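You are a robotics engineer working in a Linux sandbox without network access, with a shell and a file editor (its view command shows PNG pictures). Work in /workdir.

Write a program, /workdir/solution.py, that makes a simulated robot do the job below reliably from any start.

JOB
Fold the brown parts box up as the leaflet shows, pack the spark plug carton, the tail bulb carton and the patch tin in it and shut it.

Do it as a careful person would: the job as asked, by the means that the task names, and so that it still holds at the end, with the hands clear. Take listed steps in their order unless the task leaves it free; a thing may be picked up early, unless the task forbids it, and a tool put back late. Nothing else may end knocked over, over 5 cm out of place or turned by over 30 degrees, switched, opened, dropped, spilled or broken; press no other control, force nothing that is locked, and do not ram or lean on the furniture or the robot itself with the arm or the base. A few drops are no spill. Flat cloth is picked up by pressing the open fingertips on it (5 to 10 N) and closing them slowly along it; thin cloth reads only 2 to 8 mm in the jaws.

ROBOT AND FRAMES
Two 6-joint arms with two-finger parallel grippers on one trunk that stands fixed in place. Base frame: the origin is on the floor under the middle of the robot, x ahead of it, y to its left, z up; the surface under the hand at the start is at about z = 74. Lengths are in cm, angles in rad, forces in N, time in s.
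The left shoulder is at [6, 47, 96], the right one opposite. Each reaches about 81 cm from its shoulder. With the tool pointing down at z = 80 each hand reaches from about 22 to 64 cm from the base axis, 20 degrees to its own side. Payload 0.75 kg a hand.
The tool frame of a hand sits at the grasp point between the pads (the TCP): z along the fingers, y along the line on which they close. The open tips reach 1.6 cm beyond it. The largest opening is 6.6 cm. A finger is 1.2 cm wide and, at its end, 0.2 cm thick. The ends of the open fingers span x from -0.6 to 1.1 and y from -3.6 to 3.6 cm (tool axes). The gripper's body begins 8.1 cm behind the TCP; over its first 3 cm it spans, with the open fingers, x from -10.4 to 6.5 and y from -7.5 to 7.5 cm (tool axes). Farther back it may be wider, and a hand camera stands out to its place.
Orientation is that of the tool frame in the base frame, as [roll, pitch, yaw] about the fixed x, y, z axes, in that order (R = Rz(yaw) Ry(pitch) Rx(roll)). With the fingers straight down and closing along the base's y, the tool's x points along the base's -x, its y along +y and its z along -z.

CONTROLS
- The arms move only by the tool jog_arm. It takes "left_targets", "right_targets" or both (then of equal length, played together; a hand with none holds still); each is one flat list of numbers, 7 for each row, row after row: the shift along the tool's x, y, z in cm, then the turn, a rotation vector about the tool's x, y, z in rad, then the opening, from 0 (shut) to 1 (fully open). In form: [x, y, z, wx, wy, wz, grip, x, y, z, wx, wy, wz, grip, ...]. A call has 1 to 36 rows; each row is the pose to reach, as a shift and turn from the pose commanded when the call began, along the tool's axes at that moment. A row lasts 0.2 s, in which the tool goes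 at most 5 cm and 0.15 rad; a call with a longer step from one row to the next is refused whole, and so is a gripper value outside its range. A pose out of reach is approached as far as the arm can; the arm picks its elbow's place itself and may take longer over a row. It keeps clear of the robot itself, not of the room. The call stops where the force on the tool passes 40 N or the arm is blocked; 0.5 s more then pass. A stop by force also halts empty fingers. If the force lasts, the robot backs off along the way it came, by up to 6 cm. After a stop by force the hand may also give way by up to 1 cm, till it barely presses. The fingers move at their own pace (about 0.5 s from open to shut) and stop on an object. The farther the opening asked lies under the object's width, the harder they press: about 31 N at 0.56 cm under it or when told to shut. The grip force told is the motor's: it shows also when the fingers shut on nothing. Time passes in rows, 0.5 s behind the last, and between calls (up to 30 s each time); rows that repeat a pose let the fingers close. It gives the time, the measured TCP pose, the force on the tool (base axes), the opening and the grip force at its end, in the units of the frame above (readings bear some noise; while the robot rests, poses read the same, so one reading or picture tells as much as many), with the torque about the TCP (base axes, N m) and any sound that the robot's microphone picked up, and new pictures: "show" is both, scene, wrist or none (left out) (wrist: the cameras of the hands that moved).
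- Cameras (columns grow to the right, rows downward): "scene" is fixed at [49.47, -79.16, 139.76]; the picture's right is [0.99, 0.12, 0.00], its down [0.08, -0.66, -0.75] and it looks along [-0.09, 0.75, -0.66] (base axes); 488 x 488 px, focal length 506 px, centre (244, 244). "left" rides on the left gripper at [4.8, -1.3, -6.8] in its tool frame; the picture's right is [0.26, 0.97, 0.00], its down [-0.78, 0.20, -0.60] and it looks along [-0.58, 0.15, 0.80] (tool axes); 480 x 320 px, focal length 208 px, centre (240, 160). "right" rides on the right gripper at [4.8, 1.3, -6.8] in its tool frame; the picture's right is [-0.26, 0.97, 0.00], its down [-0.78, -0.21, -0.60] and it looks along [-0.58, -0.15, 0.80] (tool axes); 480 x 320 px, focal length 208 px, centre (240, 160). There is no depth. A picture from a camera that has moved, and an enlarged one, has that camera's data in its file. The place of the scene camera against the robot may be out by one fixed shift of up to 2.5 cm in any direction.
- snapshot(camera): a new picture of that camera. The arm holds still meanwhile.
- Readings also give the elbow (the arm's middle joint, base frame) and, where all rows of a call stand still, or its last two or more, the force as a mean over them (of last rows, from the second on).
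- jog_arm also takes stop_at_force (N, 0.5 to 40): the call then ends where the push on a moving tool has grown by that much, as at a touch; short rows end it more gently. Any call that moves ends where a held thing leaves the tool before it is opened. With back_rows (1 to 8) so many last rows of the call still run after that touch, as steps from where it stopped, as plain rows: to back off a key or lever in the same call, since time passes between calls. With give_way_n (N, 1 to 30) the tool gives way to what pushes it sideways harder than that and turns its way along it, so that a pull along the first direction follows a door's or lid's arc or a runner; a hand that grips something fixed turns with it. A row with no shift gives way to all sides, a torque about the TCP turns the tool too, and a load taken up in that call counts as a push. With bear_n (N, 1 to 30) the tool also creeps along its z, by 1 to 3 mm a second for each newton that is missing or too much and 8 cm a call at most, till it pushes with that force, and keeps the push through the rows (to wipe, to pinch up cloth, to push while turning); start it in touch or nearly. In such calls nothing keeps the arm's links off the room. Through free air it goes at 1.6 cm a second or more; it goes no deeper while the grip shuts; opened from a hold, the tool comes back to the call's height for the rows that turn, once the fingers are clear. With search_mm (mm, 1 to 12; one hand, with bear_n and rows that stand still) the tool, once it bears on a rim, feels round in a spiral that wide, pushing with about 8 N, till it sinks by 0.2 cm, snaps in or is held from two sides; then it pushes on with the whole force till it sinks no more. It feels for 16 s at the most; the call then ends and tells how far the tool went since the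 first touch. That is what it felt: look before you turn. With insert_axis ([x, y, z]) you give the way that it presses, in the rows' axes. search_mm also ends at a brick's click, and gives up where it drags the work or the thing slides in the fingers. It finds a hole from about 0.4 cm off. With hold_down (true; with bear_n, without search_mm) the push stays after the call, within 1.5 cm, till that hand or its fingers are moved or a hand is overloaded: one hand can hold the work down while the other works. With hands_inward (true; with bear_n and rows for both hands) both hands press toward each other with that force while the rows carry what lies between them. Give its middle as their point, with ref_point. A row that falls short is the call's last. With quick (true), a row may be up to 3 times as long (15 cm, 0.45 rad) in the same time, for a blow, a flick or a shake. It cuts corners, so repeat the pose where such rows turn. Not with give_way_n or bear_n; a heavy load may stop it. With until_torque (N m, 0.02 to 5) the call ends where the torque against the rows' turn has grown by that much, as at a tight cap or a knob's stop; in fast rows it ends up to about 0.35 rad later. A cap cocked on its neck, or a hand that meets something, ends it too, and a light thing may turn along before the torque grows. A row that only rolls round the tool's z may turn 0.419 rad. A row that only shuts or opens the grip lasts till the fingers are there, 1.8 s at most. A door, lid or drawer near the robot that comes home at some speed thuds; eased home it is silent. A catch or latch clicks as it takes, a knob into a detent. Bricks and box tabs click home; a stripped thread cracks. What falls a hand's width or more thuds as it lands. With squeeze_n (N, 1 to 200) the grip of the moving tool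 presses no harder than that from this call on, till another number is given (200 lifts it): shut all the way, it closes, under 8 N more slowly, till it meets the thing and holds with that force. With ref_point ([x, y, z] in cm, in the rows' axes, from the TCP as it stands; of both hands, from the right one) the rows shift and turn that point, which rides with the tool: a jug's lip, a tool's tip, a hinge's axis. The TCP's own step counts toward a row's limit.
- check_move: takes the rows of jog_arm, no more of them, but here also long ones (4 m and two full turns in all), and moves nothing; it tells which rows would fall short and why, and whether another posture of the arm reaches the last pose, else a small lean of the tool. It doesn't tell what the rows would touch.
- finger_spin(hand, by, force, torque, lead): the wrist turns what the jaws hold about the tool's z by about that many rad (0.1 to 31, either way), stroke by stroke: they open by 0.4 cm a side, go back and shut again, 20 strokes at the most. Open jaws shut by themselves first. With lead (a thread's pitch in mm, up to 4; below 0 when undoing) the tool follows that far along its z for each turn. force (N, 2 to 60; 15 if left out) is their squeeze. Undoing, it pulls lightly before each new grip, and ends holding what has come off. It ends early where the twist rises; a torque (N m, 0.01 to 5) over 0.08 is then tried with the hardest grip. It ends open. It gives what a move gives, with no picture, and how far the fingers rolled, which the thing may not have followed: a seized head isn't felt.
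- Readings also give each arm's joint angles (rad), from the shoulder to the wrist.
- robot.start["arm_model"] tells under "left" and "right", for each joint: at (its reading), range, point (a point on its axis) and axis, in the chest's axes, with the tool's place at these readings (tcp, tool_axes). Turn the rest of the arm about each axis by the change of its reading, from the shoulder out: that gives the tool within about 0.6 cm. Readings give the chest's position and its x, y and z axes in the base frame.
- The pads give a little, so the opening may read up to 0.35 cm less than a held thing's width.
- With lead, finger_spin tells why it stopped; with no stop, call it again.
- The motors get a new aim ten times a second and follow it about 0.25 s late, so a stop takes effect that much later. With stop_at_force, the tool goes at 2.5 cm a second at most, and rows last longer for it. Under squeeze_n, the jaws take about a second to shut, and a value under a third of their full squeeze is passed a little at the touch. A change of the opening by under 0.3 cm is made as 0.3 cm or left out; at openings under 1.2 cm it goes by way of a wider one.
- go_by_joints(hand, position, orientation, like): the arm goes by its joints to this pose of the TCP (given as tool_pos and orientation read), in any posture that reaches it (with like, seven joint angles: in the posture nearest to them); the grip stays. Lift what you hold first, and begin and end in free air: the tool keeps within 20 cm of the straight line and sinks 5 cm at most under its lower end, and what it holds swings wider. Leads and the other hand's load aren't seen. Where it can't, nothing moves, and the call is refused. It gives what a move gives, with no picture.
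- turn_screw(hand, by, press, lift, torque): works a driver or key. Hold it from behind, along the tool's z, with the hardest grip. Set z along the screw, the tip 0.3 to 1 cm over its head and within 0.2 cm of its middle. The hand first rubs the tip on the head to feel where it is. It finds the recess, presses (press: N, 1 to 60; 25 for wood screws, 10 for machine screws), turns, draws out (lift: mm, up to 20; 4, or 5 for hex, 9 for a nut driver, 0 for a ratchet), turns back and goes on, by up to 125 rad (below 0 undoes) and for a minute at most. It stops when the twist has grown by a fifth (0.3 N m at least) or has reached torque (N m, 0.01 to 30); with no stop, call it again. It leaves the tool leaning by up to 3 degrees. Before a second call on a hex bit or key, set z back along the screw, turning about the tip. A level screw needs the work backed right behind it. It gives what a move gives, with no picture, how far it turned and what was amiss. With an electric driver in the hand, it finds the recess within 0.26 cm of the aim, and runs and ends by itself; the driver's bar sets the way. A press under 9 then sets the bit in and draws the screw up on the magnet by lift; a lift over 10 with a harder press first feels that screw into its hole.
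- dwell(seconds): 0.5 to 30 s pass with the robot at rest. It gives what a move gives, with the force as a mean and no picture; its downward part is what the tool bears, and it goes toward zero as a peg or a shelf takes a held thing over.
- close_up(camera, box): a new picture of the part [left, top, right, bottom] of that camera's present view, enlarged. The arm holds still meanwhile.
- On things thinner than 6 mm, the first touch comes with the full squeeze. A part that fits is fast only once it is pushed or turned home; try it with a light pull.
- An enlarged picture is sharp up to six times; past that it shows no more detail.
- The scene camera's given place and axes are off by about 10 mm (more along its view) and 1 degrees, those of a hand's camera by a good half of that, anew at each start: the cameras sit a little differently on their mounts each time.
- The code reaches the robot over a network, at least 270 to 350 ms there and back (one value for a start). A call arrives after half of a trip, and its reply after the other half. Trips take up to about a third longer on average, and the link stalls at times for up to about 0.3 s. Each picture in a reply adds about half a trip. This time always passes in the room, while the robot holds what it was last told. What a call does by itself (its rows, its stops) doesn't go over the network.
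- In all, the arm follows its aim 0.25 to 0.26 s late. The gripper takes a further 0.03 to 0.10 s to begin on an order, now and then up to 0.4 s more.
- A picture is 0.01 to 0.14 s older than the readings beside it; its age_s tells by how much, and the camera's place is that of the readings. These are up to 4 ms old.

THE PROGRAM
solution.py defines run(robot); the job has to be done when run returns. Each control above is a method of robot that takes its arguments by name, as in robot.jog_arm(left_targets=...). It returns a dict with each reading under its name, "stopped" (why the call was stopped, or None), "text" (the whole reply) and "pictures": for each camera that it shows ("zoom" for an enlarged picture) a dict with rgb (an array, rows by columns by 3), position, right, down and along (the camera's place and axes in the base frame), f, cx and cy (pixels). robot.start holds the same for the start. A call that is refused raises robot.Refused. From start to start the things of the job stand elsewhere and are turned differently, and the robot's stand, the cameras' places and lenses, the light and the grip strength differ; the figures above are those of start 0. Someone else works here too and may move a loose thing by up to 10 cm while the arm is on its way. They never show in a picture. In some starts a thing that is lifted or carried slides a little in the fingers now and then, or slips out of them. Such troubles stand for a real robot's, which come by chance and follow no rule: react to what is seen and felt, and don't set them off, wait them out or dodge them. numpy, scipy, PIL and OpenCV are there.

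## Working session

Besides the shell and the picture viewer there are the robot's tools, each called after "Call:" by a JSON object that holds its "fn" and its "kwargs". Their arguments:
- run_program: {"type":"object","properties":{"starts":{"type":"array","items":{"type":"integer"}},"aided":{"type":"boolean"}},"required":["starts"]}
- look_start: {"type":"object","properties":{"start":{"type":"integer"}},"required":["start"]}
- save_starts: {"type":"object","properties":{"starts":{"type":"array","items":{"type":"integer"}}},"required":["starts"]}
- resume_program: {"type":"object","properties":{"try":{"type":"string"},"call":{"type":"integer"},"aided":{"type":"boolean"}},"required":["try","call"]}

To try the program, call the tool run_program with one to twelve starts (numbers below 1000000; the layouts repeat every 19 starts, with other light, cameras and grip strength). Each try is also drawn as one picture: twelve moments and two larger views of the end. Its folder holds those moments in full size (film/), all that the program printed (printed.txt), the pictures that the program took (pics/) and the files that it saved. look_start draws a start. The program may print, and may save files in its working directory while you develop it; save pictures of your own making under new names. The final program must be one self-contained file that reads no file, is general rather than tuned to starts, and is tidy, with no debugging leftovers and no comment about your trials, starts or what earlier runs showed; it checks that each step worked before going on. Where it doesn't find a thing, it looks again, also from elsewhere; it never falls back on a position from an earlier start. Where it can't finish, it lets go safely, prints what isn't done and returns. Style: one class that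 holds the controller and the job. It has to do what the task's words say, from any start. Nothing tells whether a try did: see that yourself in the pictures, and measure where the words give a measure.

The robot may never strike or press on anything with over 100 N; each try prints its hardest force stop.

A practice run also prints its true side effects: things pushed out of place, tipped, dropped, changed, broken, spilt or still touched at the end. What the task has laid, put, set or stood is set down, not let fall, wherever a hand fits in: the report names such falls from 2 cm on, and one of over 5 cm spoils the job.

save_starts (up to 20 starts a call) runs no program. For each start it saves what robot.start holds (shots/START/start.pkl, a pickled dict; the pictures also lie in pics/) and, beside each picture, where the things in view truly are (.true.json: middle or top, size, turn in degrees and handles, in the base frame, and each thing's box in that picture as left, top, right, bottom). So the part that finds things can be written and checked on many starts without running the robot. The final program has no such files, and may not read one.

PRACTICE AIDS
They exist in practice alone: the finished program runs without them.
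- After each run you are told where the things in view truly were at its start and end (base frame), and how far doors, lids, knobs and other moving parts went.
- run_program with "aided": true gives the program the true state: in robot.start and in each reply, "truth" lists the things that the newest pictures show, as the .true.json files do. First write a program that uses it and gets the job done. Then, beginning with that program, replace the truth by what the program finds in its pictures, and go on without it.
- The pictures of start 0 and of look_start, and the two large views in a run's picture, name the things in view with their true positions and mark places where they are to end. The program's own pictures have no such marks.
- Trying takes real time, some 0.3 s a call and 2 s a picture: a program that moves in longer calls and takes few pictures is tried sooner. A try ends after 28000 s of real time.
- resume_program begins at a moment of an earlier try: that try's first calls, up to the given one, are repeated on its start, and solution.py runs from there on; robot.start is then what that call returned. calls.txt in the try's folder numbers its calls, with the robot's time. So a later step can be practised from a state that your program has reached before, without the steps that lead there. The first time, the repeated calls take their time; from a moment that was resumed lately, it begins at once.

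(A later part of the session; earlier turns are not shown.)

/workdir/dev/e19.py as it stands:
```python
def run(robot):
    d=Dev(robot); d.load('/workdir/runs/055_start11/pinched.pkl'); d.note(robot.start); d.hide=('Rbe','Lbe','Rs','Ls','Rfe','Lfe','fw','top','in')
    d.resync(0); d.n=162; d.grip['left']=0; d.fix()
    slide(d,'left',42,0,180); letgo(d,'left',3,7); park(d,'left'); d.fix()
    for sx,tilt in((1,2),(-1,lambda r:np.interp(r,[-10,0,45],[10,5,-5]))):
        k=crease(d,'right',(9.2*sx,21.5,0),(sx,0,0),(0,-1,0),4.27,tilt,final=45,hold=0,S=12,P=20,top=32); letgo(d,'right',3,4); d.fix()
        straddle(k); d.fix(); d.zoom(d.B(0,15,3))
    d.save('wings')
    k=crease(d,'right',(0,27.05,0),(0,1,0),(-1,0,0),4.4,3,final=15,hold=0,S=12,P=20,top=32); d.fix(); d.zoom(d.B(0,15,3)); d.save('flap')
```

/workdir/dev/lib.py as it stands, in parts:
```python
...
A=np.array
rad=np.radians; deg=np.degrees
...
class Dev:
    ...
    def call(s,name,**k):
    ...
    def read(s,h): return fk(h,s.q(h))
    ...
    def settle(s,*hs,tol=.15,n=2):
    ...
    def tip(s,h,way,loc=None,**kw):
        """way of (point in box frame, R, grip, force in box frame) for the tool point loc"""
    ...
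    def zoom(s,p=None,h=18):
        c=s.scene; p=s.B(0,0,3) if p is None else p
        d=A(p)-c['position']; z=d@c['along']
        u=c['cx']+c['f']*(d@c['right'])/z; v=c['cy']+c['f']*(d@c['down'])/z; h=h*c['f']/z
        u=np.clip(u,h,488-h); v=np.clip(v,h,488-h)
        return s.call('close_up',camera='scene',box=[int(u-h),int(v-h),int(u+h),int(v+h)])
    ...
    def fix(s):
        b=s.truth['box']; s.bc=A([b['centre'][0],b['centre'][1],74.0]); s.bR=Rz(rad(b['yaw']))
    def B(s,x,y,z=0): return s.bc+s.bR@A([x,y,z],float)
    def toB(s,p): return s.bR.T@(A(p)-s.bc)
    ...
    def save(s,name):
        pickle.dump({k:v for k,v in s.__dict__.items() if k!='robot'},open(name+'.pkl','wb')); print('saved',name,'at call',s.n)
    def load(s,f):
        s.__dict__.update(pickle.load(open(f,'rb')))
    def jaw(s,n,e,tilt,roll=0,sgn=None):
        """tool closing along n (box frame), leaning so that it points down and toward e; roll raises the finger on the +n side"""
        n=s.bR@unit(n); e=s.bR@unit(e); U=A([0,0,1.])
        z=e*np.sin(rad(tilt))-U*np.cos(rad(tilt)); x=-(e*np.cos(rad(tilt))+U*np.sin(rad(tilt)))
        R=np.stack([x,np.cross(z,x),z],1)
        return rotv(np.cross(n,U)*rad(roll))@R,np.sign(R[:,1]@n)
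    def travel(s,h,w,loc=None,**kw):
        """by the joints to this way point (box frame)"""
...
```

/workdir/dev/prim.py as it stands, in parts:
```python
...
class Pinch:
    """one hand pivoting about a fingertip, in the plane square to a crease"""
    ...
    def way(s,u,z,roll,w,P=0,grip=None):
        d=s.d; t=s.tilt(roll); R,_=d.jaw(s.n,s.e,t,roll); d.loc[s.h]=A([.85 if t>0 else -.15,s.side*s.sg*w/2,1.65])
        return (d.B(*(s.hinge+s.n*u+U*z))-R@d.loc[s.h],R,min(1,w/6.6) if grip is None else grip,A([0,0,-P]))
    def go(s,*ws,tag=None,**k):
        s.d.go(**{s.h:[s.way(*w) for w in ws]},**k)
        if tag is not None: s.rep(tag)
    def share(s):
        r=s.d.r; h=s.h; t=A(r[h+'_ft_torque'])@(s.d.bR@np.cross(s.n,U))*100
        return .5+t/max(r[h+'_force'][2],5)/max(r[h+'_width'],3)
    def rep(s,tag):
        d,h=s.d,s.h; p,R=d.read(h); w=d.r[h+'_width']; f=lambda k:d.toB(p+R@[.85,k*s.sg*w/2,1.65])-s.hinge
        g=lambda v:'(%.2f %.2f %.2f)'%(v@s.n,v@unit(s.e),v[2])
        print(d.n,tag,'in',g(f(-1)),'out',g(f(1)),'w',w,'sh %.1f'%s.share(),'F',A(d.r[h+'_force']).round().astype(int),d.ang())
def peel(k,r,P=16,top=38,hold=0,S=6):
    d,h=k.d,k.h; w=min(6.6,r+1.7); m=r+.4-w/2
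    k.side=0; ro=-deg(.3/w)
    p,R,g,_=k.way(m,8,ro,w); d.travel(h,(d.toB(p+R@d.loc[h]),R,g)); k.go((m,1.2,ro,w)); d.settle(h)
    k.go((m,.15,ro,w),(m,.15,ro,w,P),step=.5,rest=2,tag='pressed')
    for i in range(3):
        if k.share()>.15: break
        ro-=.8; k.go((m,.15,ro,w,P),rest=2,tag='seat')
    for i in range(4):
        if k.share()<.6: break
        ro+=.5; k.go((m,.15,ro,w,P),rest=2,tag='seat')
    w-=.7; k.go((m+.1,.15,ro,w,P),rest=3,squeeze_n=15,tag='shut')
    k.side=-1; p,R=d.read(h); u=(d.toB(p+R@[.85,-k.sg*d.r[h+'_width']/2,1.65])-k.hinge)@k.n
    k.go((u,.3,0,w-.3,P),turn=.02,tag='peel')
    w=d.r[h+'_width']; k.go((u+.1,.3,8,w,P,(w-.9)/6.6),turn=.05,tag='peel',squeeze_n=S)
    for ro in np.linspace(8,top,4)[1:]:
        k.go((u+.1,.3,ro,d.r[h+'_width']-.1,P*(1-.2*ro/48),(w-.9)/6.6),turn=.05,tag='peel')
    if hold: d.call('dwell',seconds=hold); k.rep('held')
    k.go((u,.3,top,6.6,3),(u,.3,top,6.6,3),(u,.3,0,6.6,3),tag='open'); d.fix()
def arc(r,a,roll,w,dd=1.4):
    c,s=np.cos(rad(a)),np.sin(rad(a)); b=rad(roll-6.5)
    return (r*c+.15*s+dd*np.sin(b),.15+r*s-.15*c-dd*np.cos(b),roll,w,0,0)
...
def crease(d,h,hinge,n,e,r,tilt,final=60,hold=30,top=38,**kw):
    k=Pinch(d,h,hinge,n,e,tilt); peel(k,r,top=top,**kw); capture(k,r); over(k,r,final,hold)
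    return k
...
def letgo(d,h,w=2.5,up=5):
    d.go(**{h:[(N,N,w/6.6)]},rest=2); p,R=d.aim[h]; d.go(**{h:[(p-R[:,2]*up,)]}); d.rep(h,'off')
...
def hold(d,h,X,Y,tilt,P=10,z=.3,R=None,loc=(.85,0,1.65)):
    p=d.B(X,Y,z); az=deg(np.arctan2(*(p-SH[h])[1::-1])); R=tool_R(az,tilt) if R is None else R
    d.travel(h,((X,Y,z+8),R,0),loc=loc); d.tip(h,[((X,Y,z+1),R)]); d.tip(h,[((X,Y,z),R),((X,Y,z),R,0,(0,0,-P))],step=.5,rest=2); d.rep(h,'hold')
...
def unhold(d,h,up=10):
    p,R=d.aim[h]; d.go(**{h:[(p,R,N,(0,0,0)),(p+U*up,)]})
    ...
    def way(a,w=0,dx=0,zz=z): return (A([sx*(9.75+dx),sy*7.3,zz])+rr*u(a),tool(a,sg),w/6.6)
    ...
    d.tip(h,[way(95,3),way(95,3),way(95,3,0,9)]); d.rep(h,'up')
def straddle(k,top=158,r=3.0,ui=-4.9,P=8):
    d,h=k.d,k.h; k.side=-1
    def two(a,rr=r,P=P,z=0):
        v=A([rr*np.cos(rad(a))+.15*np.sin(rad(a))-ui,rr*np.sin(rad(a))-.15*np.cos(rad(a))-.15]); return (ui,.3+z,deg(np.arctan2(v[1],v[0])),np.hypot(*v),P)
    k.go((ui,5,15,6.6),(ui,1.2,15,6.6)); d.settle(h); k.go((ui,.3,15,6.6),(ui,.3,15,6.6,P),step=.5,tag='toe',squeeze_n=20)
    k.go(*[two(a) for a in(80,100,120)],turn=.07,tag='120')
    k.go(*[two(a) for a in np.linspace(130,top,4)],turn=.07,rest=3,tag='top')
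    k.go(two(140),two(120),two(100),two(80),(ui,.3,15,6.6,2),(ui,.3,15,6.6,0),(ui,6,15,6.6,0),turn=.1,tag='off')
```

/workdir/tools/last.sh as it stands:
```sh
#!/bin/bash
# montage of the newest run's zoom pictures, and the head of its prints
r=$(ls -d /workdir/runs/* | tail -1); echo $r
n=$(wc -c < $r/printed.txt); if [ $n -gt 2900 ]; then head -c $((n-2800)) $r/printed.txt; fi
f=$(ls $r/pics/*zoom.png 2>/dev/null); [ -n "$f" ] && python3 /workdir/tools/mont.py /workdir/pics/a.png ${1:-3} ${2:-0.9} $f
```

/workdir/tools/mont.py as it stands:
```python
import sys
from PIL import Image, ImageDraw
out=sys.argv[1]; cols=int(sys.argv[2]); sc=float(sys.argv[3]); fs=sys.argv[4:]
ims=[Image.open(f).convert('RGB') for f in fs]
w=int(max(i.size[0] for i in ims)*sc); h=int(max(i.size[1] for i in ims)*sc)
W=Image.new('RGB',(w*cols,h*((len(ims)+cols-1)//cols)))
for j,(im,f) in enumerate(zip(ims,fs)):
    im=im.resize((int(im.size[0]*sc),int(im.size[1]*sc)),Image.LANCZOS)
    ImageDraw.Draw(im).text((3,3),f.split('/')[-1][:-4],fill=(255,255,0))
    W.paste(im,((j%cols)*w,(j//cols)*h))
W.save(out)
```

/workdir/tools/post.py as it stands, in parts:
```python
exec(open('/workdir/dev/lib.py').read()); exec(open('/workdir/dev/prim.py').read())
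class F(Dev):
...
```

```bash
cd /workdir; grep -E "^19[2-8] " runs/059_start11/printed.txt | cut -c1-150; grep -h -E "over|held|back|off" runs/04[0-3]_start*/printed.txt runs/051_start11/printed.txt | cut -c1-150 | head -40; sed -n '185,188p' runs/059_start11/calls.txt
```

```text
192 toe in (-4.75 -0.10 0.16) out (1.61 -0.11 1.89) w 6.6 sh 0.1 F [1 0 6] Rw=70 box(-0.3,-0.2,0.2) y180 t0
193 120 in (-4.65 0.16 0.16) out (-1.15 0.14 2.63) w 4.28 sh 0.2 F [-6 -4 10] Rw=98 box(-1.0,-0.6,0.2) y-179 t0
194 top in (-4.56 0.34 0.15) out (-2.42 0.33 1.25) w 2.41 sh 1.0 F [-1  1  8] Rw=113 box(-1.2,-0.7,0.2) y-178 t0
195 off in (-4.84 0.15 6.16) out (1.53 0.15 7.88) w 6.6 sh 0.4 F [ 0  0 -2] Rw=70 box(-1.4,-0.4,0.2) y-178 t0
13 over in (-2.39 0.01 2.68) out (-2.24 0.01 2.86) w 0.24 F [-3  1  2] Rs=137 Rfe=-3 Lfe=1 Rbe=-2 fw=1 bw=-1 box(0.2,-0.4,0.3) y-177 t1
14 held in (-2.46 -0.04 2.54) out (-2.31 -0.04 2.72) w 0.24 F [0 0 1] Rs=138 Rfe=-5 Lfe=1 Rbe=-5 fw=1 bw=-1 box(0.2,-0.4,0.3) y-177 t1
16 back in (0.22 0.10 3.97) out (0.42 0.10 3.97) w 0.2 F [ 2 -3  0] Rs=90 Rfe=-1 Lfe=1 fw=1 bw=2 box(0.4,0.0,0.3) y-180 t1
20 off l [ 9.99 -4.19  8.43] err [ 0.21 -0.31 -0.27] F [ 1  1 -2] Rs=82 Rfe=-1 Lfe=1 fw=1 box(0.0,0.0,0.2) y180 t0
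35 over in (-2.46 0.14 2.72) out (-2.46 0.14 2.72) w 0.0 F [ 1 -1  2] Rs=82 Rfe=-1 Lfe=1 Lbe=1 box(1.4,0.6,0.2) y-178 t0
36 held in (-2.57 -0.04 2.42) out (-2.57 -0.04 2.42) w 0.0 F [-1  0  1] Rs=82 Rfe=-1 Lfe=1 Lbe=1 box(1.4,0.6,0.2) y-178 t0
38 back in (0.61 0.07 3.74) out (0.61 0.07 3.74) w 0.0 F [-3  1  1] Rs=82 Rfe=-1 Lfe=1 Lbe=1 box(1.4,0.6,0.2) y-178 t0
40 off l [-10.44  -4.78   8.24] err [-0.18  0.08 -0.17] F [-3  2 -2] Rs=82 Rfe=-1 Lfe=1 Lbe=1 box(1.4,0.6,0.2) y-178 t0
13 over in (-2.17 -0.04 2.84) out (-2.12 -0.04 2.89) w 0.07 sh 0.1 F [-1  0  1]  box(-0.9,0.0,0.2) y179 t0
14 held in (-2.22 -0.06 2.73) out (-2.17 -0.06 2.78) w 0.07 sh 0.5 F [0 0 1]  box(-0.9,0.0,0.2) y179 t0
16 back in (0.49 0.02 3.55) out (0.56 0.02 3.55) w 0.07 sh 1.0 F [ 2 -4 -2]  box(-0.9,0.0,0.2) y179 t0
20 off l [14.86 -9.75  8.57] err [ 0.1  -0.02 -0.12] F [ 0  2 -1]  box(0.0,0.0,0.2) y179 t0
Traceback (most recent call last):
14 over in (-2.51 -0.03 3.07) out (-2.37 -0.03 3.21) w 0.2 sh -0.4 F [-2  1  5] Rs=134 Ls=1 box(0.5,-0.5,0.2) y-179 t0
15 held in (-2.52 -0.00 3.04) out (-2.37 -0.00 3.18) w 0.2 sh 0.4 F [0 0 4] Rs=135 Ls=1 Rfe=-1 Rbe=-1 box(0.5,-0.5,0.1) y-179 t0
17 back in (0.17 0.02 4.22) out (0.37 0.02 4.22) w 0.2 sh 1.3 F [ 2 -2  4] Rs=90 Ls=1 Rfe=-1 Rbe=-1 box(0.4,-0.1,0.1) y180 t0
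22 off l [ 9.96 -4.85  7.71] err [ 0.   -0.63 -1.  ] F [ 0  0 -2] Rs=80 Ls=1 Rfe=-1 Rbe=-1 box(0.0,0.0,0.2) y179 t0
42 over in (-2.41 0.19 2.99) out (-2.27 0.19 3.13) w 0.2 sh -0.3 F [-1 -1  2] Rs=80 Ls=133 Rfe=-1 Rbe=-1 box(-0.4,0.8,0.2) y180 t0
43 held in (-2.45 0.15 2.92) out (-2.31 0.15 3.06) w 0.2 sh 0.5 F [ 1 -1  5] Rs=80 Ls=135 Rfe=-1 Lfe=-1 Rbe=-1 Lbe=-1 box(-0.4,0.8,0.1) y180 t0
45 back in (0.43 0.45 4.18) out (0.63 0.46 4.19) w 0.2 sh 1.3 F [-2  0  4] Rs=80 Ls=91 Rfe=-1 Lfe=-1 Rbe=-1 Lbe=-1 fw=1 bw=-1 box(-0.4,0.2,0.3) y176 t
47 off l [-10.32  -5.     8.21] err [-0.06 -0.13 -0.2 ] F [-4  1 -1] Rs=80 Ls=80 Rfe=-1 Lfe=-1 Rbe=-1 Lbe=-1 fw=1 box(-0.3,0.1,0.2) y176 t0
51 over in (-2.82 -0.04 2.35) out (-2.64 -0.05 2.67) w 0.37 sh -1.5 F [ 1 -1  4] Rs=80 Ls=140 Rfe=-1 Lfe=-7 Rbe=-1 Lbe=-7 box(-0.0,0.7,0.1) y179 t0
52 held in (-3.02 -0.01 2.14) out (-2.88 -0.02 2.38) w 0.27 sh -2.1 F [-1  2  8] Rs=80 Ls=145 Rfe=-1 Lfe=-24 Rbe=-1 Lbe=-24 box(-0.0,0.7,0.1) y179 t0
53 back in (-0.02 0.05 4.09) out (0.18 0.05 4.09) w 0.2 sh 1.2 F [-3  2  2] Rs=80 Ls=90 Rfe=-1 Lfe=-11 Rbe=-1 Lbe=-11 fw=2 bw=-2 box(0.1,-0.3,0.4) y17
55 off l [-9.67 -4.77  8.52] err [-0.02  0.11  0.17] F [-3  1 -2] Rs=80 Ls=86 Rfe=-1 Lfe=-11 Rbe=-1 Lbe=-11 fw=1 box(0.1,-0.3,0.2) y175 t0
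60 over in (-3.71 0.45 3.06) out (-3.53 0.45 3.35) w 0.34 sh -4.2 F [-9  4 20] Rs=139 Ls=86 Rfe=-9 Lfe=-11 Rbe=-9 Lbe=-11 fw=2 bw=-1 box(-1.2,-0.2,0.7
61 held in (-3.85 0.45 2.99) out (-3.67 0.44 3.28) w 0.34 sh -4.4 F [-4  1 16] Rs=139 Ls=86 Rfe=-10 Lfe=-11 Rbe=-10 Lbe=-11 fw=3 bw=-1 box(-1.3,-0.1,0
62 back in (-0.38 0.14 4.06) out (-0.18 0.14 4.06) w 0.2 sh 1.3 F [ 2 -2 -1] Rs=90 Ls=86 Rfe=-1 Lfe=-11 Lbe=-11 fw=1 bw=2 box(-0.2,-0.0,0.5) y175 t3
67 off l [ 9.53 -3.94  8.65] err [ 0.05 -0.03  0.01] F [-1  2 -1] Rs=83 Ls=86 Rfe=-1 Lfe=-11 Lbe=-11 fw=1 box(0.0,0.0,0.2) y-179 t0
79 back l [ 6.17 -6.9   3.23] err [0.   0.08 0.03] F [-1  2 -3] Rs=89 Rfe=96 Lbe=-11 fw=1 lid=1 box(0.1,-0.0,0.3) y-179 t0
89 back l [-6.29 -7.05  3.33] err [-0.13 -0.08  0.13] F [-2  2  0] Ls=90 Rfe=88 Lfe=96 box(0.0,0.0,0.2) y-179 t0
103 back r [5.92 6.88 3.14] err [-0.24 -0.1  -0.06] F [-4 -5 -2] Rs=88 Rfe=88 Lfe=88 Rbe=94 Lbe=-11 fw=-1 top=1 in=1 box(0.2,0.1,0.2) y-179 t0
112 back r [-6.61  7.    3.21] err [-0.44  0.02  0.01] F [-6 -6 -2] Ls=89 Rfe=88 Lfe=88 Rbe=88 Lbe=96 bw=-1 box(-0.1,-0.1,0.2) y-179 t0
185 552.1 s jog_arm
186 554.8 s jog_arm
187 556.4 s jog_arm
188 557.9 s jog_arm
```

```bash
cd /workdir; python3 - <<'E'
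s=open('dev/prim.py').read()
a=s.index('def peel('); b=s.index('def arc(')
s=s[:a]+'''def toe(k,side):
    d=k.d; p,R=d.read(k.h); v=d.toB(p+R@[d.loc[k.h][0],side*k.sg*d.r[k.h+'_width']/2,1.65])-k.hinge
    return A([v@k.n,v[2]])
def peel(k,r,P=20,top=32,hold=0,S=12,first=True):
    d,h=k.d,k.h; w=min(6.6,r+1.7); m=r+.4-w/2
    k.side=0; ro=-deg(.3/w)
    if first: p,R,g,_=k.way(m,8,ro,w); d.travel(h,(d.toB(p+R@d.loc[h]),R,g))
    k.go((m,1.2,ro,w) if first else (m,1.9,ro,w)); d.settle(h)
    k.go((m,.15,ro,w),(m,.15,ro,w,P),step=.5,rest=2)
    for i in range(3):
        if k.share()>.15: break
        ro-=.8; k.go((m,.15,ro,w,P),rest=2)
    for i in range(4):
        if k.share()<.6: break
        ro+=.5; k.go((m,.15,ro,w,P),rest=2)
    k.rep('seated'); k.hinge[2]+=toe(k,1)[1]+.08
    w-=.7; k.go((m+.1,.15,ro,w,P),rest=3,squeeze_n=15)
    k.side=-1; u=toe(k,-1)[0]; w=d.r[h+'_width']; g=(w-1.1)/6.6; rr=w+u
    fit=lambda ro:-u*np.cos(rad(ro))+np.sqrt(rr*rr-(u*np.sin(rad(ro)))**2)
    k.go(*[(u+.1,.3,a,fit(a),P*(1-.2*a/48),g) for a in np.linspace(0,top,6)],turn=.06,squeeze_n=S,tag='peel')
    ok=d.r[h+'_width']>fit(top)-.35
    if hold and ok: d.call('dwell',seconds=hold); k.rep('held')
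    w=d.r[h+'_width']
    k.go((u,.3,top-8,w,3,g),(u,.4,top-12,w+.5,0),(u,.5,top-14,w+1,0),(u,.5,top-14,6.6,0),(u,.5,0,6.6,0),tag='open'); d.fix()
    return ok
'''+s[b:]
s=s.replace("k=Pinch(d,h,hinge,n,e,tilt); peel(k,r,top=top,**kw); capture","k=Pinch(d,h,hinge,n,e,tilt); peel(k,r,top=top,**kw) or peel(k,r,top=top,first=False,**kw) or peel(k,r,top=top,first=False,**kw); capture")
s=s.replace("ui=-4.9,P=8","ui=-4.9,P=18").replace("    k.go(two(140),","    d.call('dwell',seconds=4); k.rep('held')\n    k.go(two(140),")
open('dev/prim.py','w').write(s)
E
sed -i 's/final=45,hold=0,/final=48,hold=4,/' dev/e19.py; cat dev/lib.py dev/prim.py dev/e19.py > solution.py
```

```text
(no output)
```

Call:
{"fn": "resume_program", "kwargs": {"try": "057_start11", "call": 161, "aided": true}}

```text
start 11: the program ran to its end; ended at 712 s after 92 calls; force stops 0; side effects: kit box flap is still touched; picture: runs/060_start11/film.png
truly, at the start (base frame, cm): brown parts box middle [44.5, 6.3, 74.1], turned 180.0 degrees; spark plug carton middle [37.9, 43.3, 75.2], turned -113.0 degrees; brown parts box inside top [44.5, 6.1, 74.3], turned 180.0 degrees; tail bulb carton middle [64.9, 19.1, 75.3], turned 61.0 degrees; patch tin middle [54.6, -40.4, 75.0], turned -101.0 degrees; brown parts box right lid wing middle [33.2, -13.9, 74.1], turned to 0.0 degrees (shut 90.0, open 0.0); brown parts box right back ear middle [32.2, -3.8, 74.1], turned to 0.0 degrees (shut 90.0, open 0.0); brown parts box lid middle [44.3, -13.6, 74.1], turned to 0.0 degrees (shut 90.0, open 0.0); brown parts box right front ear middle [32.3, 16.6, 74.1], turned to -0.0 degrees (shut 90.0, open 0.0); brown parts box back wall middle [44.4, -3.9, 74.1], turned to -0.0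 degrees (shut 90.0, open 0.0); brown parts box inner wall middle [44.6, 22.3, 74.1], turned to -0.0 degrees (shut 90.0, open 0.0); brown parts box lid flap middle [44.3, -22.9, 74.1], turned to 0.0 degrees (shut 90.0, open 0.0); brown parts box wall top middle [44.6, 19.4, 74.1], turned to -0.0 degrees (shut 90.0, open 0.0); brown parts box front wall middle [44.5, 16.5, 74.1], turned to -0.0 degrees (shut 90.0, open 0.0); brown parts box right side middle [32.3, 6.4, 74.1], turned to 0.0 degrees (shut 90.0, open 0.0); brown parts box left lid wing middle [55.5, -14.0, 74.1], turned to 0.0 degrees (shut 90.0, open 0.0)
truly, at the end (base frame, cm): brown parts box middle [41.8, -0.6, 74.2], turned 177.0 degrees; spark plug carton middle [37.9, 43.3, 75.2], turned -113.0 degrees; brown parts box inside top [41.8, -0.8, 74.3], turned 177.0 degrees; tail bulb carton middle [64.9, 19.1, 75.3], turned 61.0 degrees; patch tin middle [54.6, -40.4, 75.0], turned -101.0 degrees; brown parts box lid flap middle [40.5, -27.7, 76.3], turned to 88.8 degrees (shut 90.0, open 0.0); brown parts box lid middle [40.8, -20.5, 74.2], turned to 0.0 degrees (shut 90.0, open 0.0); brown parts box left lid wing middle [49.9, -21.3, 76.1], turned to 93.6 degrees (shut 90.0, open 0.0); brown parts box right lid wing middle [31.7, -20.3, 76.2], turned to 93.8 degrees (shut 90.0, open 0.0); brown parts box back wall middle [41.3, -10.8, 74.2], turned to -0.0 degrees (shut 90.0, open 0.0); brown parts box left back ear middle [48.3, -8.4, 76.8], turned to 87.0 degrees (shut 90.0, open 0.0); brown parts box left side middle [51.5, -1.1, 76.7], turned to 89.0 degrees (shut 90.0, open 0.0); brown parts box right side middle [32.2, -0.1, 76.8], turned to 88.8 degrees (shut 90.0, open 0.0); brown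 parts box inner wall middle [42.2, 6.4, 76.9], turned to 98.1 degrees (shut 90.0, open 0.0); brown parts box wall top middle [42.2, 6.8, 79.3], turned to 81.0 degrees (shut 90.0, open 0.0); brown parts box front wall middle [42.2, 7.1, 76.8], turned to 89.5 degrees (shut 90.0, open 0.0)
truly, parts that move: brown parts box right lid wing turns from 90 (shut) to 0 (open) degrees: 0 at the start, 0 to 159.1 on the way, 93.8 at the end; brown parts box right back ear turns from 90 (shut) to 0 (open) degrees: 0 at the start, 0 to 87.5 on the way, 87.4 at the end; brown parts box lid turns from 90 (shut) to 0 (open) degrees: 0 at the start, -3.4 to 1.5 on the way, 0 at the end; brown parts box right front ear turns from 90 (shut) to 0 (open) degrees: -0 at the start, -0 to 89.6 on the way, 89.6 at the end; brown parts box back wall turns from 90 (shut) to 0 (open) degrees: -0 at the start, -1.5 to 0.1 on the way, -0 at the end; brown parts box inner wall turns from 90 (shut) to 0 (open) degrees: -0 at the start, -0 to 99.5 on the way, 98.1 at the end; brown parts box lid flap turns from 90 (shut) to 0 (open) degrees: 0 at the start, 0 to 102.5 on the way, 88.8 at the end; brown parts box wall top turns from 90 (shut) to 0 (open) degrees: -0 at the start, -0 to 81 on the way, 81 at the end
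 out (0.78 -0.06 2.99) w 0.2 sh -0.9 F [ 4  2 -1] lid=2 Rw=94 Lw=87 box(-0.7,0.1,0.3) y175 t1
224 over in (-2.27 -0.87 2.12) out (-2.13 -0.88 2.27) w 0.2 sh -0.5 F [1 2 3] lid=1 Rw=94 Lw=136 box(-1.0,0.7,0.1) y172 t0
225 held in (-2.27 -0.88 2.08) out (-2.14 -0.88 2.23) w 0.2 sh 0.3 F [1 2 3] lid=1 Rw=94 Lw=136 box(-1.0,0.7,0.2) y172 t0
226 back in (-0.06 -0.11 2.90) out (0.14 -0.11 2.90) w 0.2 sh 1.5 F [-3 -2  1] bw=-2 lid=-3 Rw=94 Lw=90 flap=3 box(0.1,0.3,0.4) y177 t2
228 off r [-9.25 21.75  6.95] err [-0.05 -0.09  0.23] F [-1 -1 -2] Rw=94 Lw=79 flap=1 box(0.1,0.3,0.2) y177 t0
232 toe in (-5.05 -0.05 0.29) out (1.26 -0.04 1.98) w 6.53 sh 0.0 F [ 2  0 23] Rw=94 Lw=79 flap=1 box(0.0,0.0,0.2) y177 t0
233 120 in (-5.05 -0.17 0.41) out (-1.63 -0.21 2.81) w 4.18 sh 0.3 F [ 5  4 16] Rw=94 Lw=123 flap=1 box(0.1,0.1,0.2) y176 t0
234 top in (-5.11 -0.37 0.36) out (-3.08 -0.33 1.41) w 2.28 sh 0.8 F [ 4  3 15] Rw=94 Lw=159 flap=1 box(0.2,0.3,0.2) y176 t0
235 held in (-5.13 -0.37 0.35) out (-3.08 -0.33 1.41) w 2.31 sh 0.6 F [ 2  2 15] Rw=94 Lw=158 flap=1 box(0.2,0.3,0.2) y176 t0
236 off in (-4.83 0.06 6.00) out (1.54 0.07 7.72) w 6.6 sh 0.6 F [ 0  0 -2] Rw=94 Lw=94 flap=1 box(0.1,0.2,0.2) y177 t0
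saved wings at call 237
242 seated in (-1.19 -0.05 0.08) out (4.89 -0.08 -0.16) w 6.09 sh -0.0 F [ 0  0 20] Rw=94 Lw=94 flap=1 box(0.0,0.0,0.2) y176 t0
244 peel in (-1.19 -0.24 0.19) out (3.23 -0.26 2.88) w 5.17 sh 0.3 F [-10  -4  25] Rw=94 Lw=94 flap=46 box(0.0,0.0,0.2) y176 t0
245 open in (-1.24 0.23 0.51) out (5.32 0.24 0.50) w 6.56 sh 0.7 F [ 2  1 -2] Rw=94 Lw=94 flap=20 box(-0.1,-0.4,0.2) y177 t0
246 again in (-0.42 0.08 0.88) out (4.26 0.07 0.03) w 4.76 sh 0.6 F [ 2  1 -1] Rw=94 Lw=94 flap=20 box(0.0,0.0,0.2) y177 t0
247 wedge in (0.98 0.13 0.63) out (3.97 0.13 0.10) w 3.03 sh 0.5 F [ 2  1 -1] Rw=94 Lw=94 flap=20 box(0.0,0.0,0.2) y177 t0
248 lift in (1.43 0.23 1.24) out (3.22 0.22 0.99) w 1.8 sh -0.5 F [0 0 1] Rw=94 Lw=94 flap=32 box(0.1,-0.3,0.2) y177 t0
249 lift in (1.27 0.23 2.33) out (2.15 0.23 2.26) w 0.88 sh -1.3 F [0 0 1] Rw=94 Lw=94 flap=55 box(0.1,-0.4,0.2) y177 t0
250 captured in (0.31 0.22 3.11) out (0.68 0.22 3.11) w 0.37 sh -0.2 F [-1  0  2] Rw=94 Lw=94 flap=79 box(0.0,-0.3,0.2) y177 t0
251 over in (-1.00 0.16 2.92) out (-0.81 0.16 2.97) w 0.2 sh -1.0 F [-2 -1  1] Rw=94 Lw=94 flap=102 box(-0.1,-0.4,0.2) y177 t0
252 back in (-0.28 0.20 3.07) out (-0.08 0.20 3.07) w 0.2 sh 0.6 F [ 2  1 -2] Rw=94 Lw=94 flap=89 box(0.0,-0.4,0.2) y177 t0
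saved flap at call 253
```

```bash
cd /workdir; tools/last.sh 3 0.9
```

```text
/workdir/runs/060_start11
slid [41.9 -0.2 74. ]  box(0.0,0.0,0.2) y180 t0
167 off l [ 0.06 -8.26  7.76] err [-0.46 -0.62 -0.18] F [-1  2  0]  box(0.0,-0.2,0.2) y-180 t0
173 seated in (-1.22 -0.04 0.11) out (4.79 -0.05 -0.12) w 6.02 sh -0.0 F [ 0  0 18]  box(0.0,0.0,0.2) y-180 t0
175 peel in (-1.08 -0.22 0.14) out (3.21 -0.28 2.76) w 5.03 sh 0.3 F [-8 -9 28] Rw=43 box(0.1,-0.0,0.2) y-180 t0
176 open in (-1.20 -0.01 0.39) out (5.40 -0.04 0.40) w 6.6 sh 0.7 F [ 1  2 -2] Rw=18 box(-0.5,-0.2,0.2) y-180 t0
177 again in (-0.54 0.02 0.86) out (4.15 0.02 0.03) w 4.76 sh 0.5 F [ 1  1 -1] Rw=18 box(0.0,0.0,0.2) y-180 t0
178 wedge in (1.00 0.10 0.62) out (3.58 0.08 0.17) w 2.62 sh -0.5 F [1 1 3] Rw=18 box(-0.2,0.1,0.2) y180 t0
179 lift in (1.25 0.21 1.07) out (3.24 0.20 0.79) w 2.01 sh -0.6 F [0 0 0] Rw=28 box(-0.5,0.1,0.2) y179 t0
180 lift in (1.26 0.15 2.12) out (2.34 0.15 2.04) w 1.09 sh -1.2 F [0 0 2] Rw=48 box(-0.7,0.1,0.2) y179 t0
181 captured in (0.23 0.06 2.89) out (0.77 0.06 2.89) w 0.54 sh -1.3 F [-3 -2  4] Rw=71 box(-0.8,0.1,0.2) y179 t0
182 over in (-2.50 -0.22 1.95) out (-2.36 -0.22 2.10) w 0.2 sh -0.3 F [-2 -2  3] Rw=136 box(-0.7,0.0,0.2) y179 t0
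183 held in (-2.46 -0.24 1.91) out (-2.33 -0.24 2.06) w 0.2 sh -0.1 F [-1 -2  4] Rw=136 box(-0.7,0.0,0.2) y179 t0
184 back in (-0.37 0.17 3.01) out (-0.17 0.17 3.01) w 0.2 sh 1.0 F [1 2 2] Rw=90 box(-0.6,0.0,0.2) y179 t0
186 off r [ 9.09 21.65  6.61] err [-0.11  0.01 -0.27] F [ 0  0 -1] Rw=79 box(-0.6,0.0,0.2) y179 t0
189 toe in (-4.91 -0.03 0.16) out (1.40 -0.04 1.84) w 6.53 sh 0.2 F [ 1  1 19] Rw=79 box(0.0,0.0,0.2) y179 t0
190 120 in (-4.77 -0.12 0.13) out (-1.42 -0.07 2.47) w 4.08 sh 0.3 F [-8 -7 25] Rw=124 box(0.1,0.0,0.2) y179 t0
191 top in (-4.79 -0.10 0.12) out (-2.80 -0.07 1.14) w 2.24 sh 0.8 F [-5 -4 23] Rw=159 box(0.0,-0.1,0.2) y179 t0
192 held in (-4.78 -0.11 0.16) out (-2.79 -0.08 1.18) w 2.24 sh 0.8 F [-5 -4 23] Rw=159 box(0.0,-0.1,0.2) y179 t0
193 off in (-5.01 0.02 6.09) out (1.37 0.01 7.80) w 6.6 sh 0.3 F [ 0  0 -2] Rw=94 box(-0.2,-0.1,0.2) y179 t0
200 seated in (-1.44 0.02 0.07) out (4.50 0.03 -0.17) w 5.95 sh 0.1 F [ 3  2 22] Rw=94 box(0.0,0.0,0.2) y179 t0
202 peel in (-1.50 -0.27 0.24) out (2.48 -0.29 2.67) w 4.66 sh 0.3 F [ 5  6 14] Rw=94 Lw=8 box(0.1,0.2,0.2) y179 t0
203 open in (-1.24 -0.06 0.46) out (5.32 -0.07 0.48) w 6.56 sh 0.8 F [-3 -2  1] Rw=94 Lw=8 box(0.3,0.5,0.2) y178 t0
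207 seated in (-1.45 -0.10 0.15) out (4.49 -0.14 -0.11) w 5.95 sh 0.5 F [ 0  0 23] Rw=94 Lw=8 box(0.0,0.0,0.2) y178 t0
209 peel in (-1.19 -0.52 0.29) out (2.99 -0.55 2.85) w 4.9 sh 0.2 F [ 6  6 13] Rw=94 Lw=52 box(0.1,0.2,0.2) y178 t0
210 open in (-1.29 0.10 0.42) out (5.31 0.09 0.41) w 6.6 sh 0.8 F [-3 -2  2] Rw=94 Lw=23 box(0.5,0.3,0.2) y177 t0
215 seated in (-1.34 -0.15 0.11) out (4.60 -0.19 -0.14) w 5.95 sh -0.1 F [ 6  3 20] Rw=94 Lw=23 box(0.0,0.0,0.2) y177 t0
217 peel in (-1.15 -0.38 0.46) out (2.46 -0.44 2.70) w 4.25 sh 0.2 F [ 5  6 13] Rw=94 Lw=67 box(-0.0,0.3,0.2) y176 t0
218 open in (-1.27 0.00 0.31) out (5.33 0.00 0.29) w 6.6 sh 0.8 F [-2 -2  1] Rw=94 Lw=32 box(0.5,0.4,0.2) y176 t0
219 again in (-0.48 -0.02 0.92) out (4.23 -0.01 0.05) w 4.79 sh 0.9 F [-3  0  3] Rw=94 Lw=32 box(0.0,0.0,0.2) y176 t0
220 wedge in (1.12 0.14 0.76) out (3.83 0.13 0.27) w 2.75 sh 0.2 F [-3  0  
```

```bash
cd /workdir; cat >> dev/prim.py <<'E'
def chain(bw,lid,flap,s=14.3,r=0,off=0):
    """(Y,z) of a point on the lid (s) or flap (r), off outside its middle plane"""
    v=lambda a:A([np.cos(rad(a)),np.sin(rad(a))]); a=bw+lid+(flap if r else 0)
    return A([7.65,.15])+5.1*v(bw)+s*v(bw+lid)+r*v(a)+off*v(a-90)
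E
cat > dev/e20.py <<'E'
def run(robot):
    d=Dev(robot); d.load('/workdir/runs/060_start11/flap.pkl'); d.fix(); d.hide=('Rbe','Lbe','Rs','Ls','Rfe','Lfe','fw','top','in')
    hold(d,'left',0,-1,0,P=12,R=d.jaw((0,-1,0),(-1,0,0),8,-20)[0],loc=TIP); d.fix()
    k=Pinch(d,'right',(0,0,0),(0,1,0),(-1,0,0),3); k.side=0
    at=lambda b,f:(*chain(b,0,f,r=2.9),b+f-90,0,0,0)
    for bs in((10,20,30),(45,60,75),(85,92)):
        k.go(*[at(b,90-b*.6) for b in bs],step=1.5,tag='up')
    d.zoom(d.B(0,8,8),22)
    k.go(at(75,45),at(60,50),at(50,55),step=1.5,tag='back'); letgo(d,'right',3,5); d.zoom(d.B(0,8,8),22)
    unhold(d,'left',10); d.fix(); d.save('open')
    R=d.jaw((1,0,0),(0,1,0),45)[0]
    d.travel('left',((0,-9,13),R,.9),loc=TIP); d.tip('left',[((0,-7.4,6.5),R)]); d.settle('left'); d.tip('left',[((0,-7.4,5.8),R),((0,-7.4,5.8),R,N,(0,0,-12))],step=.5,rest=2); d.rep('left','hold')
    ro=-45; on=lambda b,l,s,ro=ro:(*chain(b,l,0,s=s,off=.35),ro,0,0,0)
    k.go((24,22,-20,0,0,0),(24.5,14,ro,0,0,0),on(40,0,12.5),tag='behind')
    k.go(*[on(b,0,12.5) for b in(50,60,70,80,90)],step=1.5,tag='90')
    k.go(*[on(90,l,12.5-l/10) for l in(10,20,30,40,50,56)],step=1.5,tag='lid'); d.zoom(d.B(0,2,6),20); d.save('half')
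E
cat dev/lib.py dev/prim.py dev/e20.py > solution.py
```

```text
(no output)
```

Call:
{"fn": "resume_program", "kwargs": {"try": "060_start11", "call": 253, "aided": true}}

```text
start 11: the program crashed; ended at 725 s after 4 calls; force stops 0; side effects: kit box is still touched; kit box flap is still touched; picture: runs/061_start11/film.png
truly, at the start (base frame, cm): brown parts box middle [44.5, 6.3, 74.1], turned 180.0 degrees; spark plug carton middle [37.9, 43.3, 75.2], turned -113.0 degrees; brown parts box inside top [44.5, 6.1, 74.3], turned 180.0 degrees; tail bulb carton middle [64.9, 19.1, 75.3], turned 61.0 degrees; patch tin middle [54.6, -40.4, 75.0], turned -101.0 degrees; brown parts box right lid wing middle [33.2, -13.9, 74.1], turned to 0.0 degrees (shut 90.0, open 0.0); brown parts box right back ear middle [32.2, -3.8, 74.1], turned to 0.0 degrees (shut 90.0, open 0.0); brown parts box lid middle [44.3, -13.6, 74.1], turned to 0.0 degrees (shut 90.0, open 0.0); brown parts box right front ear middle [32.3, 16.6, 74.1], turned to -0.0 degrees (shut 90.0, open 0.0); brown parts box back wall middle [44.4, -3.9, 74.1], turned to -0.0 degrees (shut 90.0, open 0.0); brown parts box inner wall middle [44.6, 22.3, 74.1], turned to -0.0 degrees (shut 90.0, open 0.0); brown parts box lid flap middle [44.3, -22.9, 74.1], turned to 0.0 degrees (shut 90.0, open 0.0); brown parts box wall top middle [44.6, 19.4, 74.1], turned to -0.0 degrees (shut 90.0, open 0.0); brown parts box front wall middle [44.5, 16.5, 74.1], turned to -0.0 degrees (shut 90.0, open 0.0); brown parts box right side middle [32.3, 6.4, 74.1], turned to 0.0 degrees (shut 90.0, open 0.0); brown parts box left lid wing middle [55.5, -14.0, 74.1], turned to 0.0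 degrees (shut 90.0, open 0.0)
truly, at the end (base frame, cm): brown parts box middle [41.9, -0.6, 74.1], turned 177.0 degrees; brown parts box inside top [41.9, -0.8, 74.3], turned 177.0 degrees; tail bulb carton middle [64.9, 19.1, 75.3], turned 61.0 degrees; patch tin middle [54.6, -40.4, 75.0], turned -101.0 degrees; brown parts box lid flap middle [40.7, -24.5, 85.8], turned to 68.7 degrees (shut 90.0, open 0.0); brown parts box inner wall middle [42.2, 6.3, 76.8], turned to 98.1 degrees (shut 90.0, open 0.0); brown parts box front wall middle [42.2, 7.1, 76.7], turned to 89.5 degrees (shut 90.0, open 0.0); brown parts box wall top middle [42.2, 6.7, 79.3], turned to 81.0 degrees (shut 90.0, open 0.0); brown parts box left front ear middle [49.0, 6.4, 76.8], turned to 89.6 degrees (shut 90.0, open 0.0); brown parts box right front ear middle [35.5, 7.0, 76.8], turned to 89.6 degrees (shut 90.0, open 0.0); brown parts box left side middle [51.5, -1.1, 76.7], turned to 89.0 degrees (shut 90.0, open 0.0); brown parts box lid middle [41.0, -19.0, 79.8], turned to 14.1 degrees (shut 90.0, open 0.0); brown parts box right side middle [32.2, -0.1, 76.7], turned to 88.8 degrees (shut 90.0, open 0.0); brown parts box left back ear middle [48.3, -8.4, 76.7], turned to 87.0 degrees (shut 90.0, open 0.0); brown parts box left lid wing middle [50.1, -18.7, 81.6], turned to 93.6 degrees (shut 90.0, open 0.0); brown parts box right back ear middle [34.7, -7.7, 76.8], turned to 87.4 degrees (shut 90.0, open 0.0)
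truly, parts that move: brown parts box right lid wing turns from 90 (shut) to 0 (open) degrees: 0 at the start, 0 to 159.1 on the way, 93.8 at the end; brown parts box right back ear turns from 90 (shut) to 0 (open) degrees: 0 at the start, 0 to 87.5 on the way, 87.4 at the end; brown parts box lid turns from 90 (shut) to 0 (open) degrees: 0 at the start, -3.4 to 14.1 on the way, 14.1 at the end; brown parts box right front ear turns from 90 (shut) to 0 (open) degrees: -0 at the start, -0 to 89.6 on the way, 89.6 at the end; brown parts box back wall turns from 90 (shut) to 0 (open) degrees: -0 at the start, -1.5 to 0.1 on the way, -0 at the end; brown parts box inner wall turns from 90 (shut) to 0 (open) degrees: -0 at the start, -0 to 99.5 on the way, 98.1 at the end; brown parts box lid flap turns from 90 (shut) to 0 (open) degrees: 0 at the start, 0 to 102.5 on the way, 68.7 at the end; brown parts box wall top turns from 90 (shut) to 0 (open) degrees: -0 at the start, -0 to 81 on the way, 81 at the end
256 hold l [-0.44 -1.93  0.34] err [-0.45 -0.92  0.04] F [-3  2 16] Lw=94 flap=88 box(-0.1,-0.0,0.1) y177 t0
257 up in (23.79 0.15 12.54) out (23.99 0.15 12.58) w 0.2 sh 0.2 F [-4 -3 -1] lid=14 Lw=94 flap=69 box(0.0,0.0,0.1) y177 t0
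Traceback (most recent call last):
  File "solution.py", line 333, in run
    k.go(*[at(b,90-b*.6) for b in bs],step=1.5,tag='up')
    ~~~~^^^^^^^^^^^^^^^^^^^^^^^^^^^^^^^^^^^^^^^^^^^^^^^^
  File "solution.py", line 230, in go
    s.d.go(**{s.h:[s.way(*w) for w in ws]},**k)
    ~~~~~~^^^^^^^^^^^^^^^^^^^^^^^^^^^^^^^^^^^^^
  File "solution.py", line 128, in go
    return s.send({h:s.rows(h,w,step,turn) for h,w in (('left',left),('right',right)) if w},**kw)
                     ~~~~~~^^^^^^^^^^^^^^^
  File "solution.py", line 100, in rows
    if q1 is None or (q1<QLO).any() or (q1>QHI).any(): raise RuntimeError(f'UNREACH {h} {pp} {q1}')
                                                       ^^^^^^^^^^^^^^^^^^^^^^^^^^^^^^^^^^^^^^^^^^^^
RuntimeError: UNREACH right [ 42.12 -11.    96.87] None
```

```bash
cd /workdir; tools/last.sh 3 0.9
```

```text
/workdir/runs/061_start11
```

View /workdir/pics/a.png

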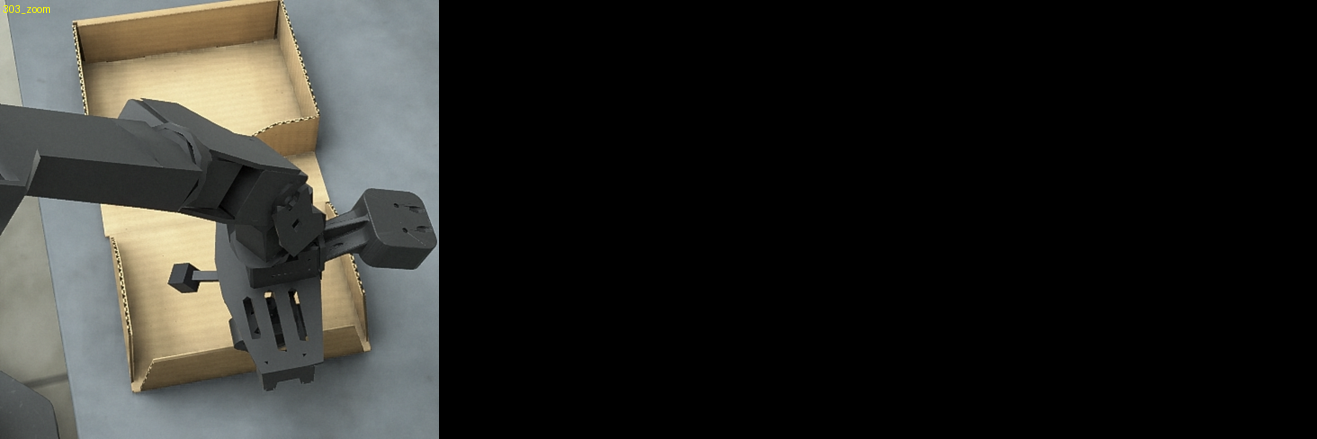

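```bash
cd /workdir; cat > dev/e20.py <<'E'
def run(robot):
    d=Dev(robot); d.load('/workdir/runs/060_start11/flap.pkl'); d.fix(); d.hide=('Rbe','Lbe','Rs','Ls','Rfe','Lfe','fw','top','in')
    hold(d,'left',0,-1,0,P=12,R=d.jaw((0,-1,0),(-1,0,0),8,-20)[0],loc=TIP); d.fix()
    k=Pinch(d,'right',(0,0,0),(0,1,0),(-1,0,0),3); k.side=0
    at=lambda b,f:(*chain(b,0,f,r=2.9),b+f-90,0,0,0)
    k.go(at(2,75),at(5,60),at(10,50),at(20,42),at(30,40),step=1.5,tag='up')
    k.go(at(45,40),at(60,40),step=1.5,tag='up')
    k.go(at(45,48),at(30,55),step=1.5,tag='back'); letgo(d,'right',3,5); d.zoom(d.B(0,8,8),22)
    ro=-45; on=lambda b,l,s,ro=ro:(*chain(b,l,0,s=s,off=.35),ro,0,0,0)
    k.go((31,16,-20,0,0,0),(29,6,ro,0,0,0),on(15,0,12.5),tag='behind')
    k.go(*[on(b,0,12.5) for b in(30,40,50,60,70,80,90)],step=1.5,tag='90'); d.zoom(d.B(0,8,8),22)
    k.go(*[on(b,0,12.5) for b in(80,70,60,50,40)],step=1.5,tag='40')
    unhold(d,'left',10); d.fix(); d.save('open')
    R=d.jaw((1,0,0),(0,1,0),45)[0]
    d.travel('left',((0,-9,13),R,.9),loc=TIP); d.tip('left',[((0,-7.4,6.5),R)]); d.settle('left'); d.tip('left',[((0,-7.4,5.8),R),((0,-7.4,5.8),R,N,(0,0,-12))],step=.5,rest=2); d.rep('left','hold')
    k.go(*[on(b,0,12.5) for b in(50,60,70,80,90)],step=1.5,tag='90')
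    k.go(*[on(90,l,12.5-l/10) for l in(10,20,30,40,50,56)],step=1.5,tag='lid'); d.zoom(d.B(0,2,6),20); d.save('half')
E
cat dev/lib.py dev/prim.py dev/e20.py > solution.py
```

```text
(no output)
```

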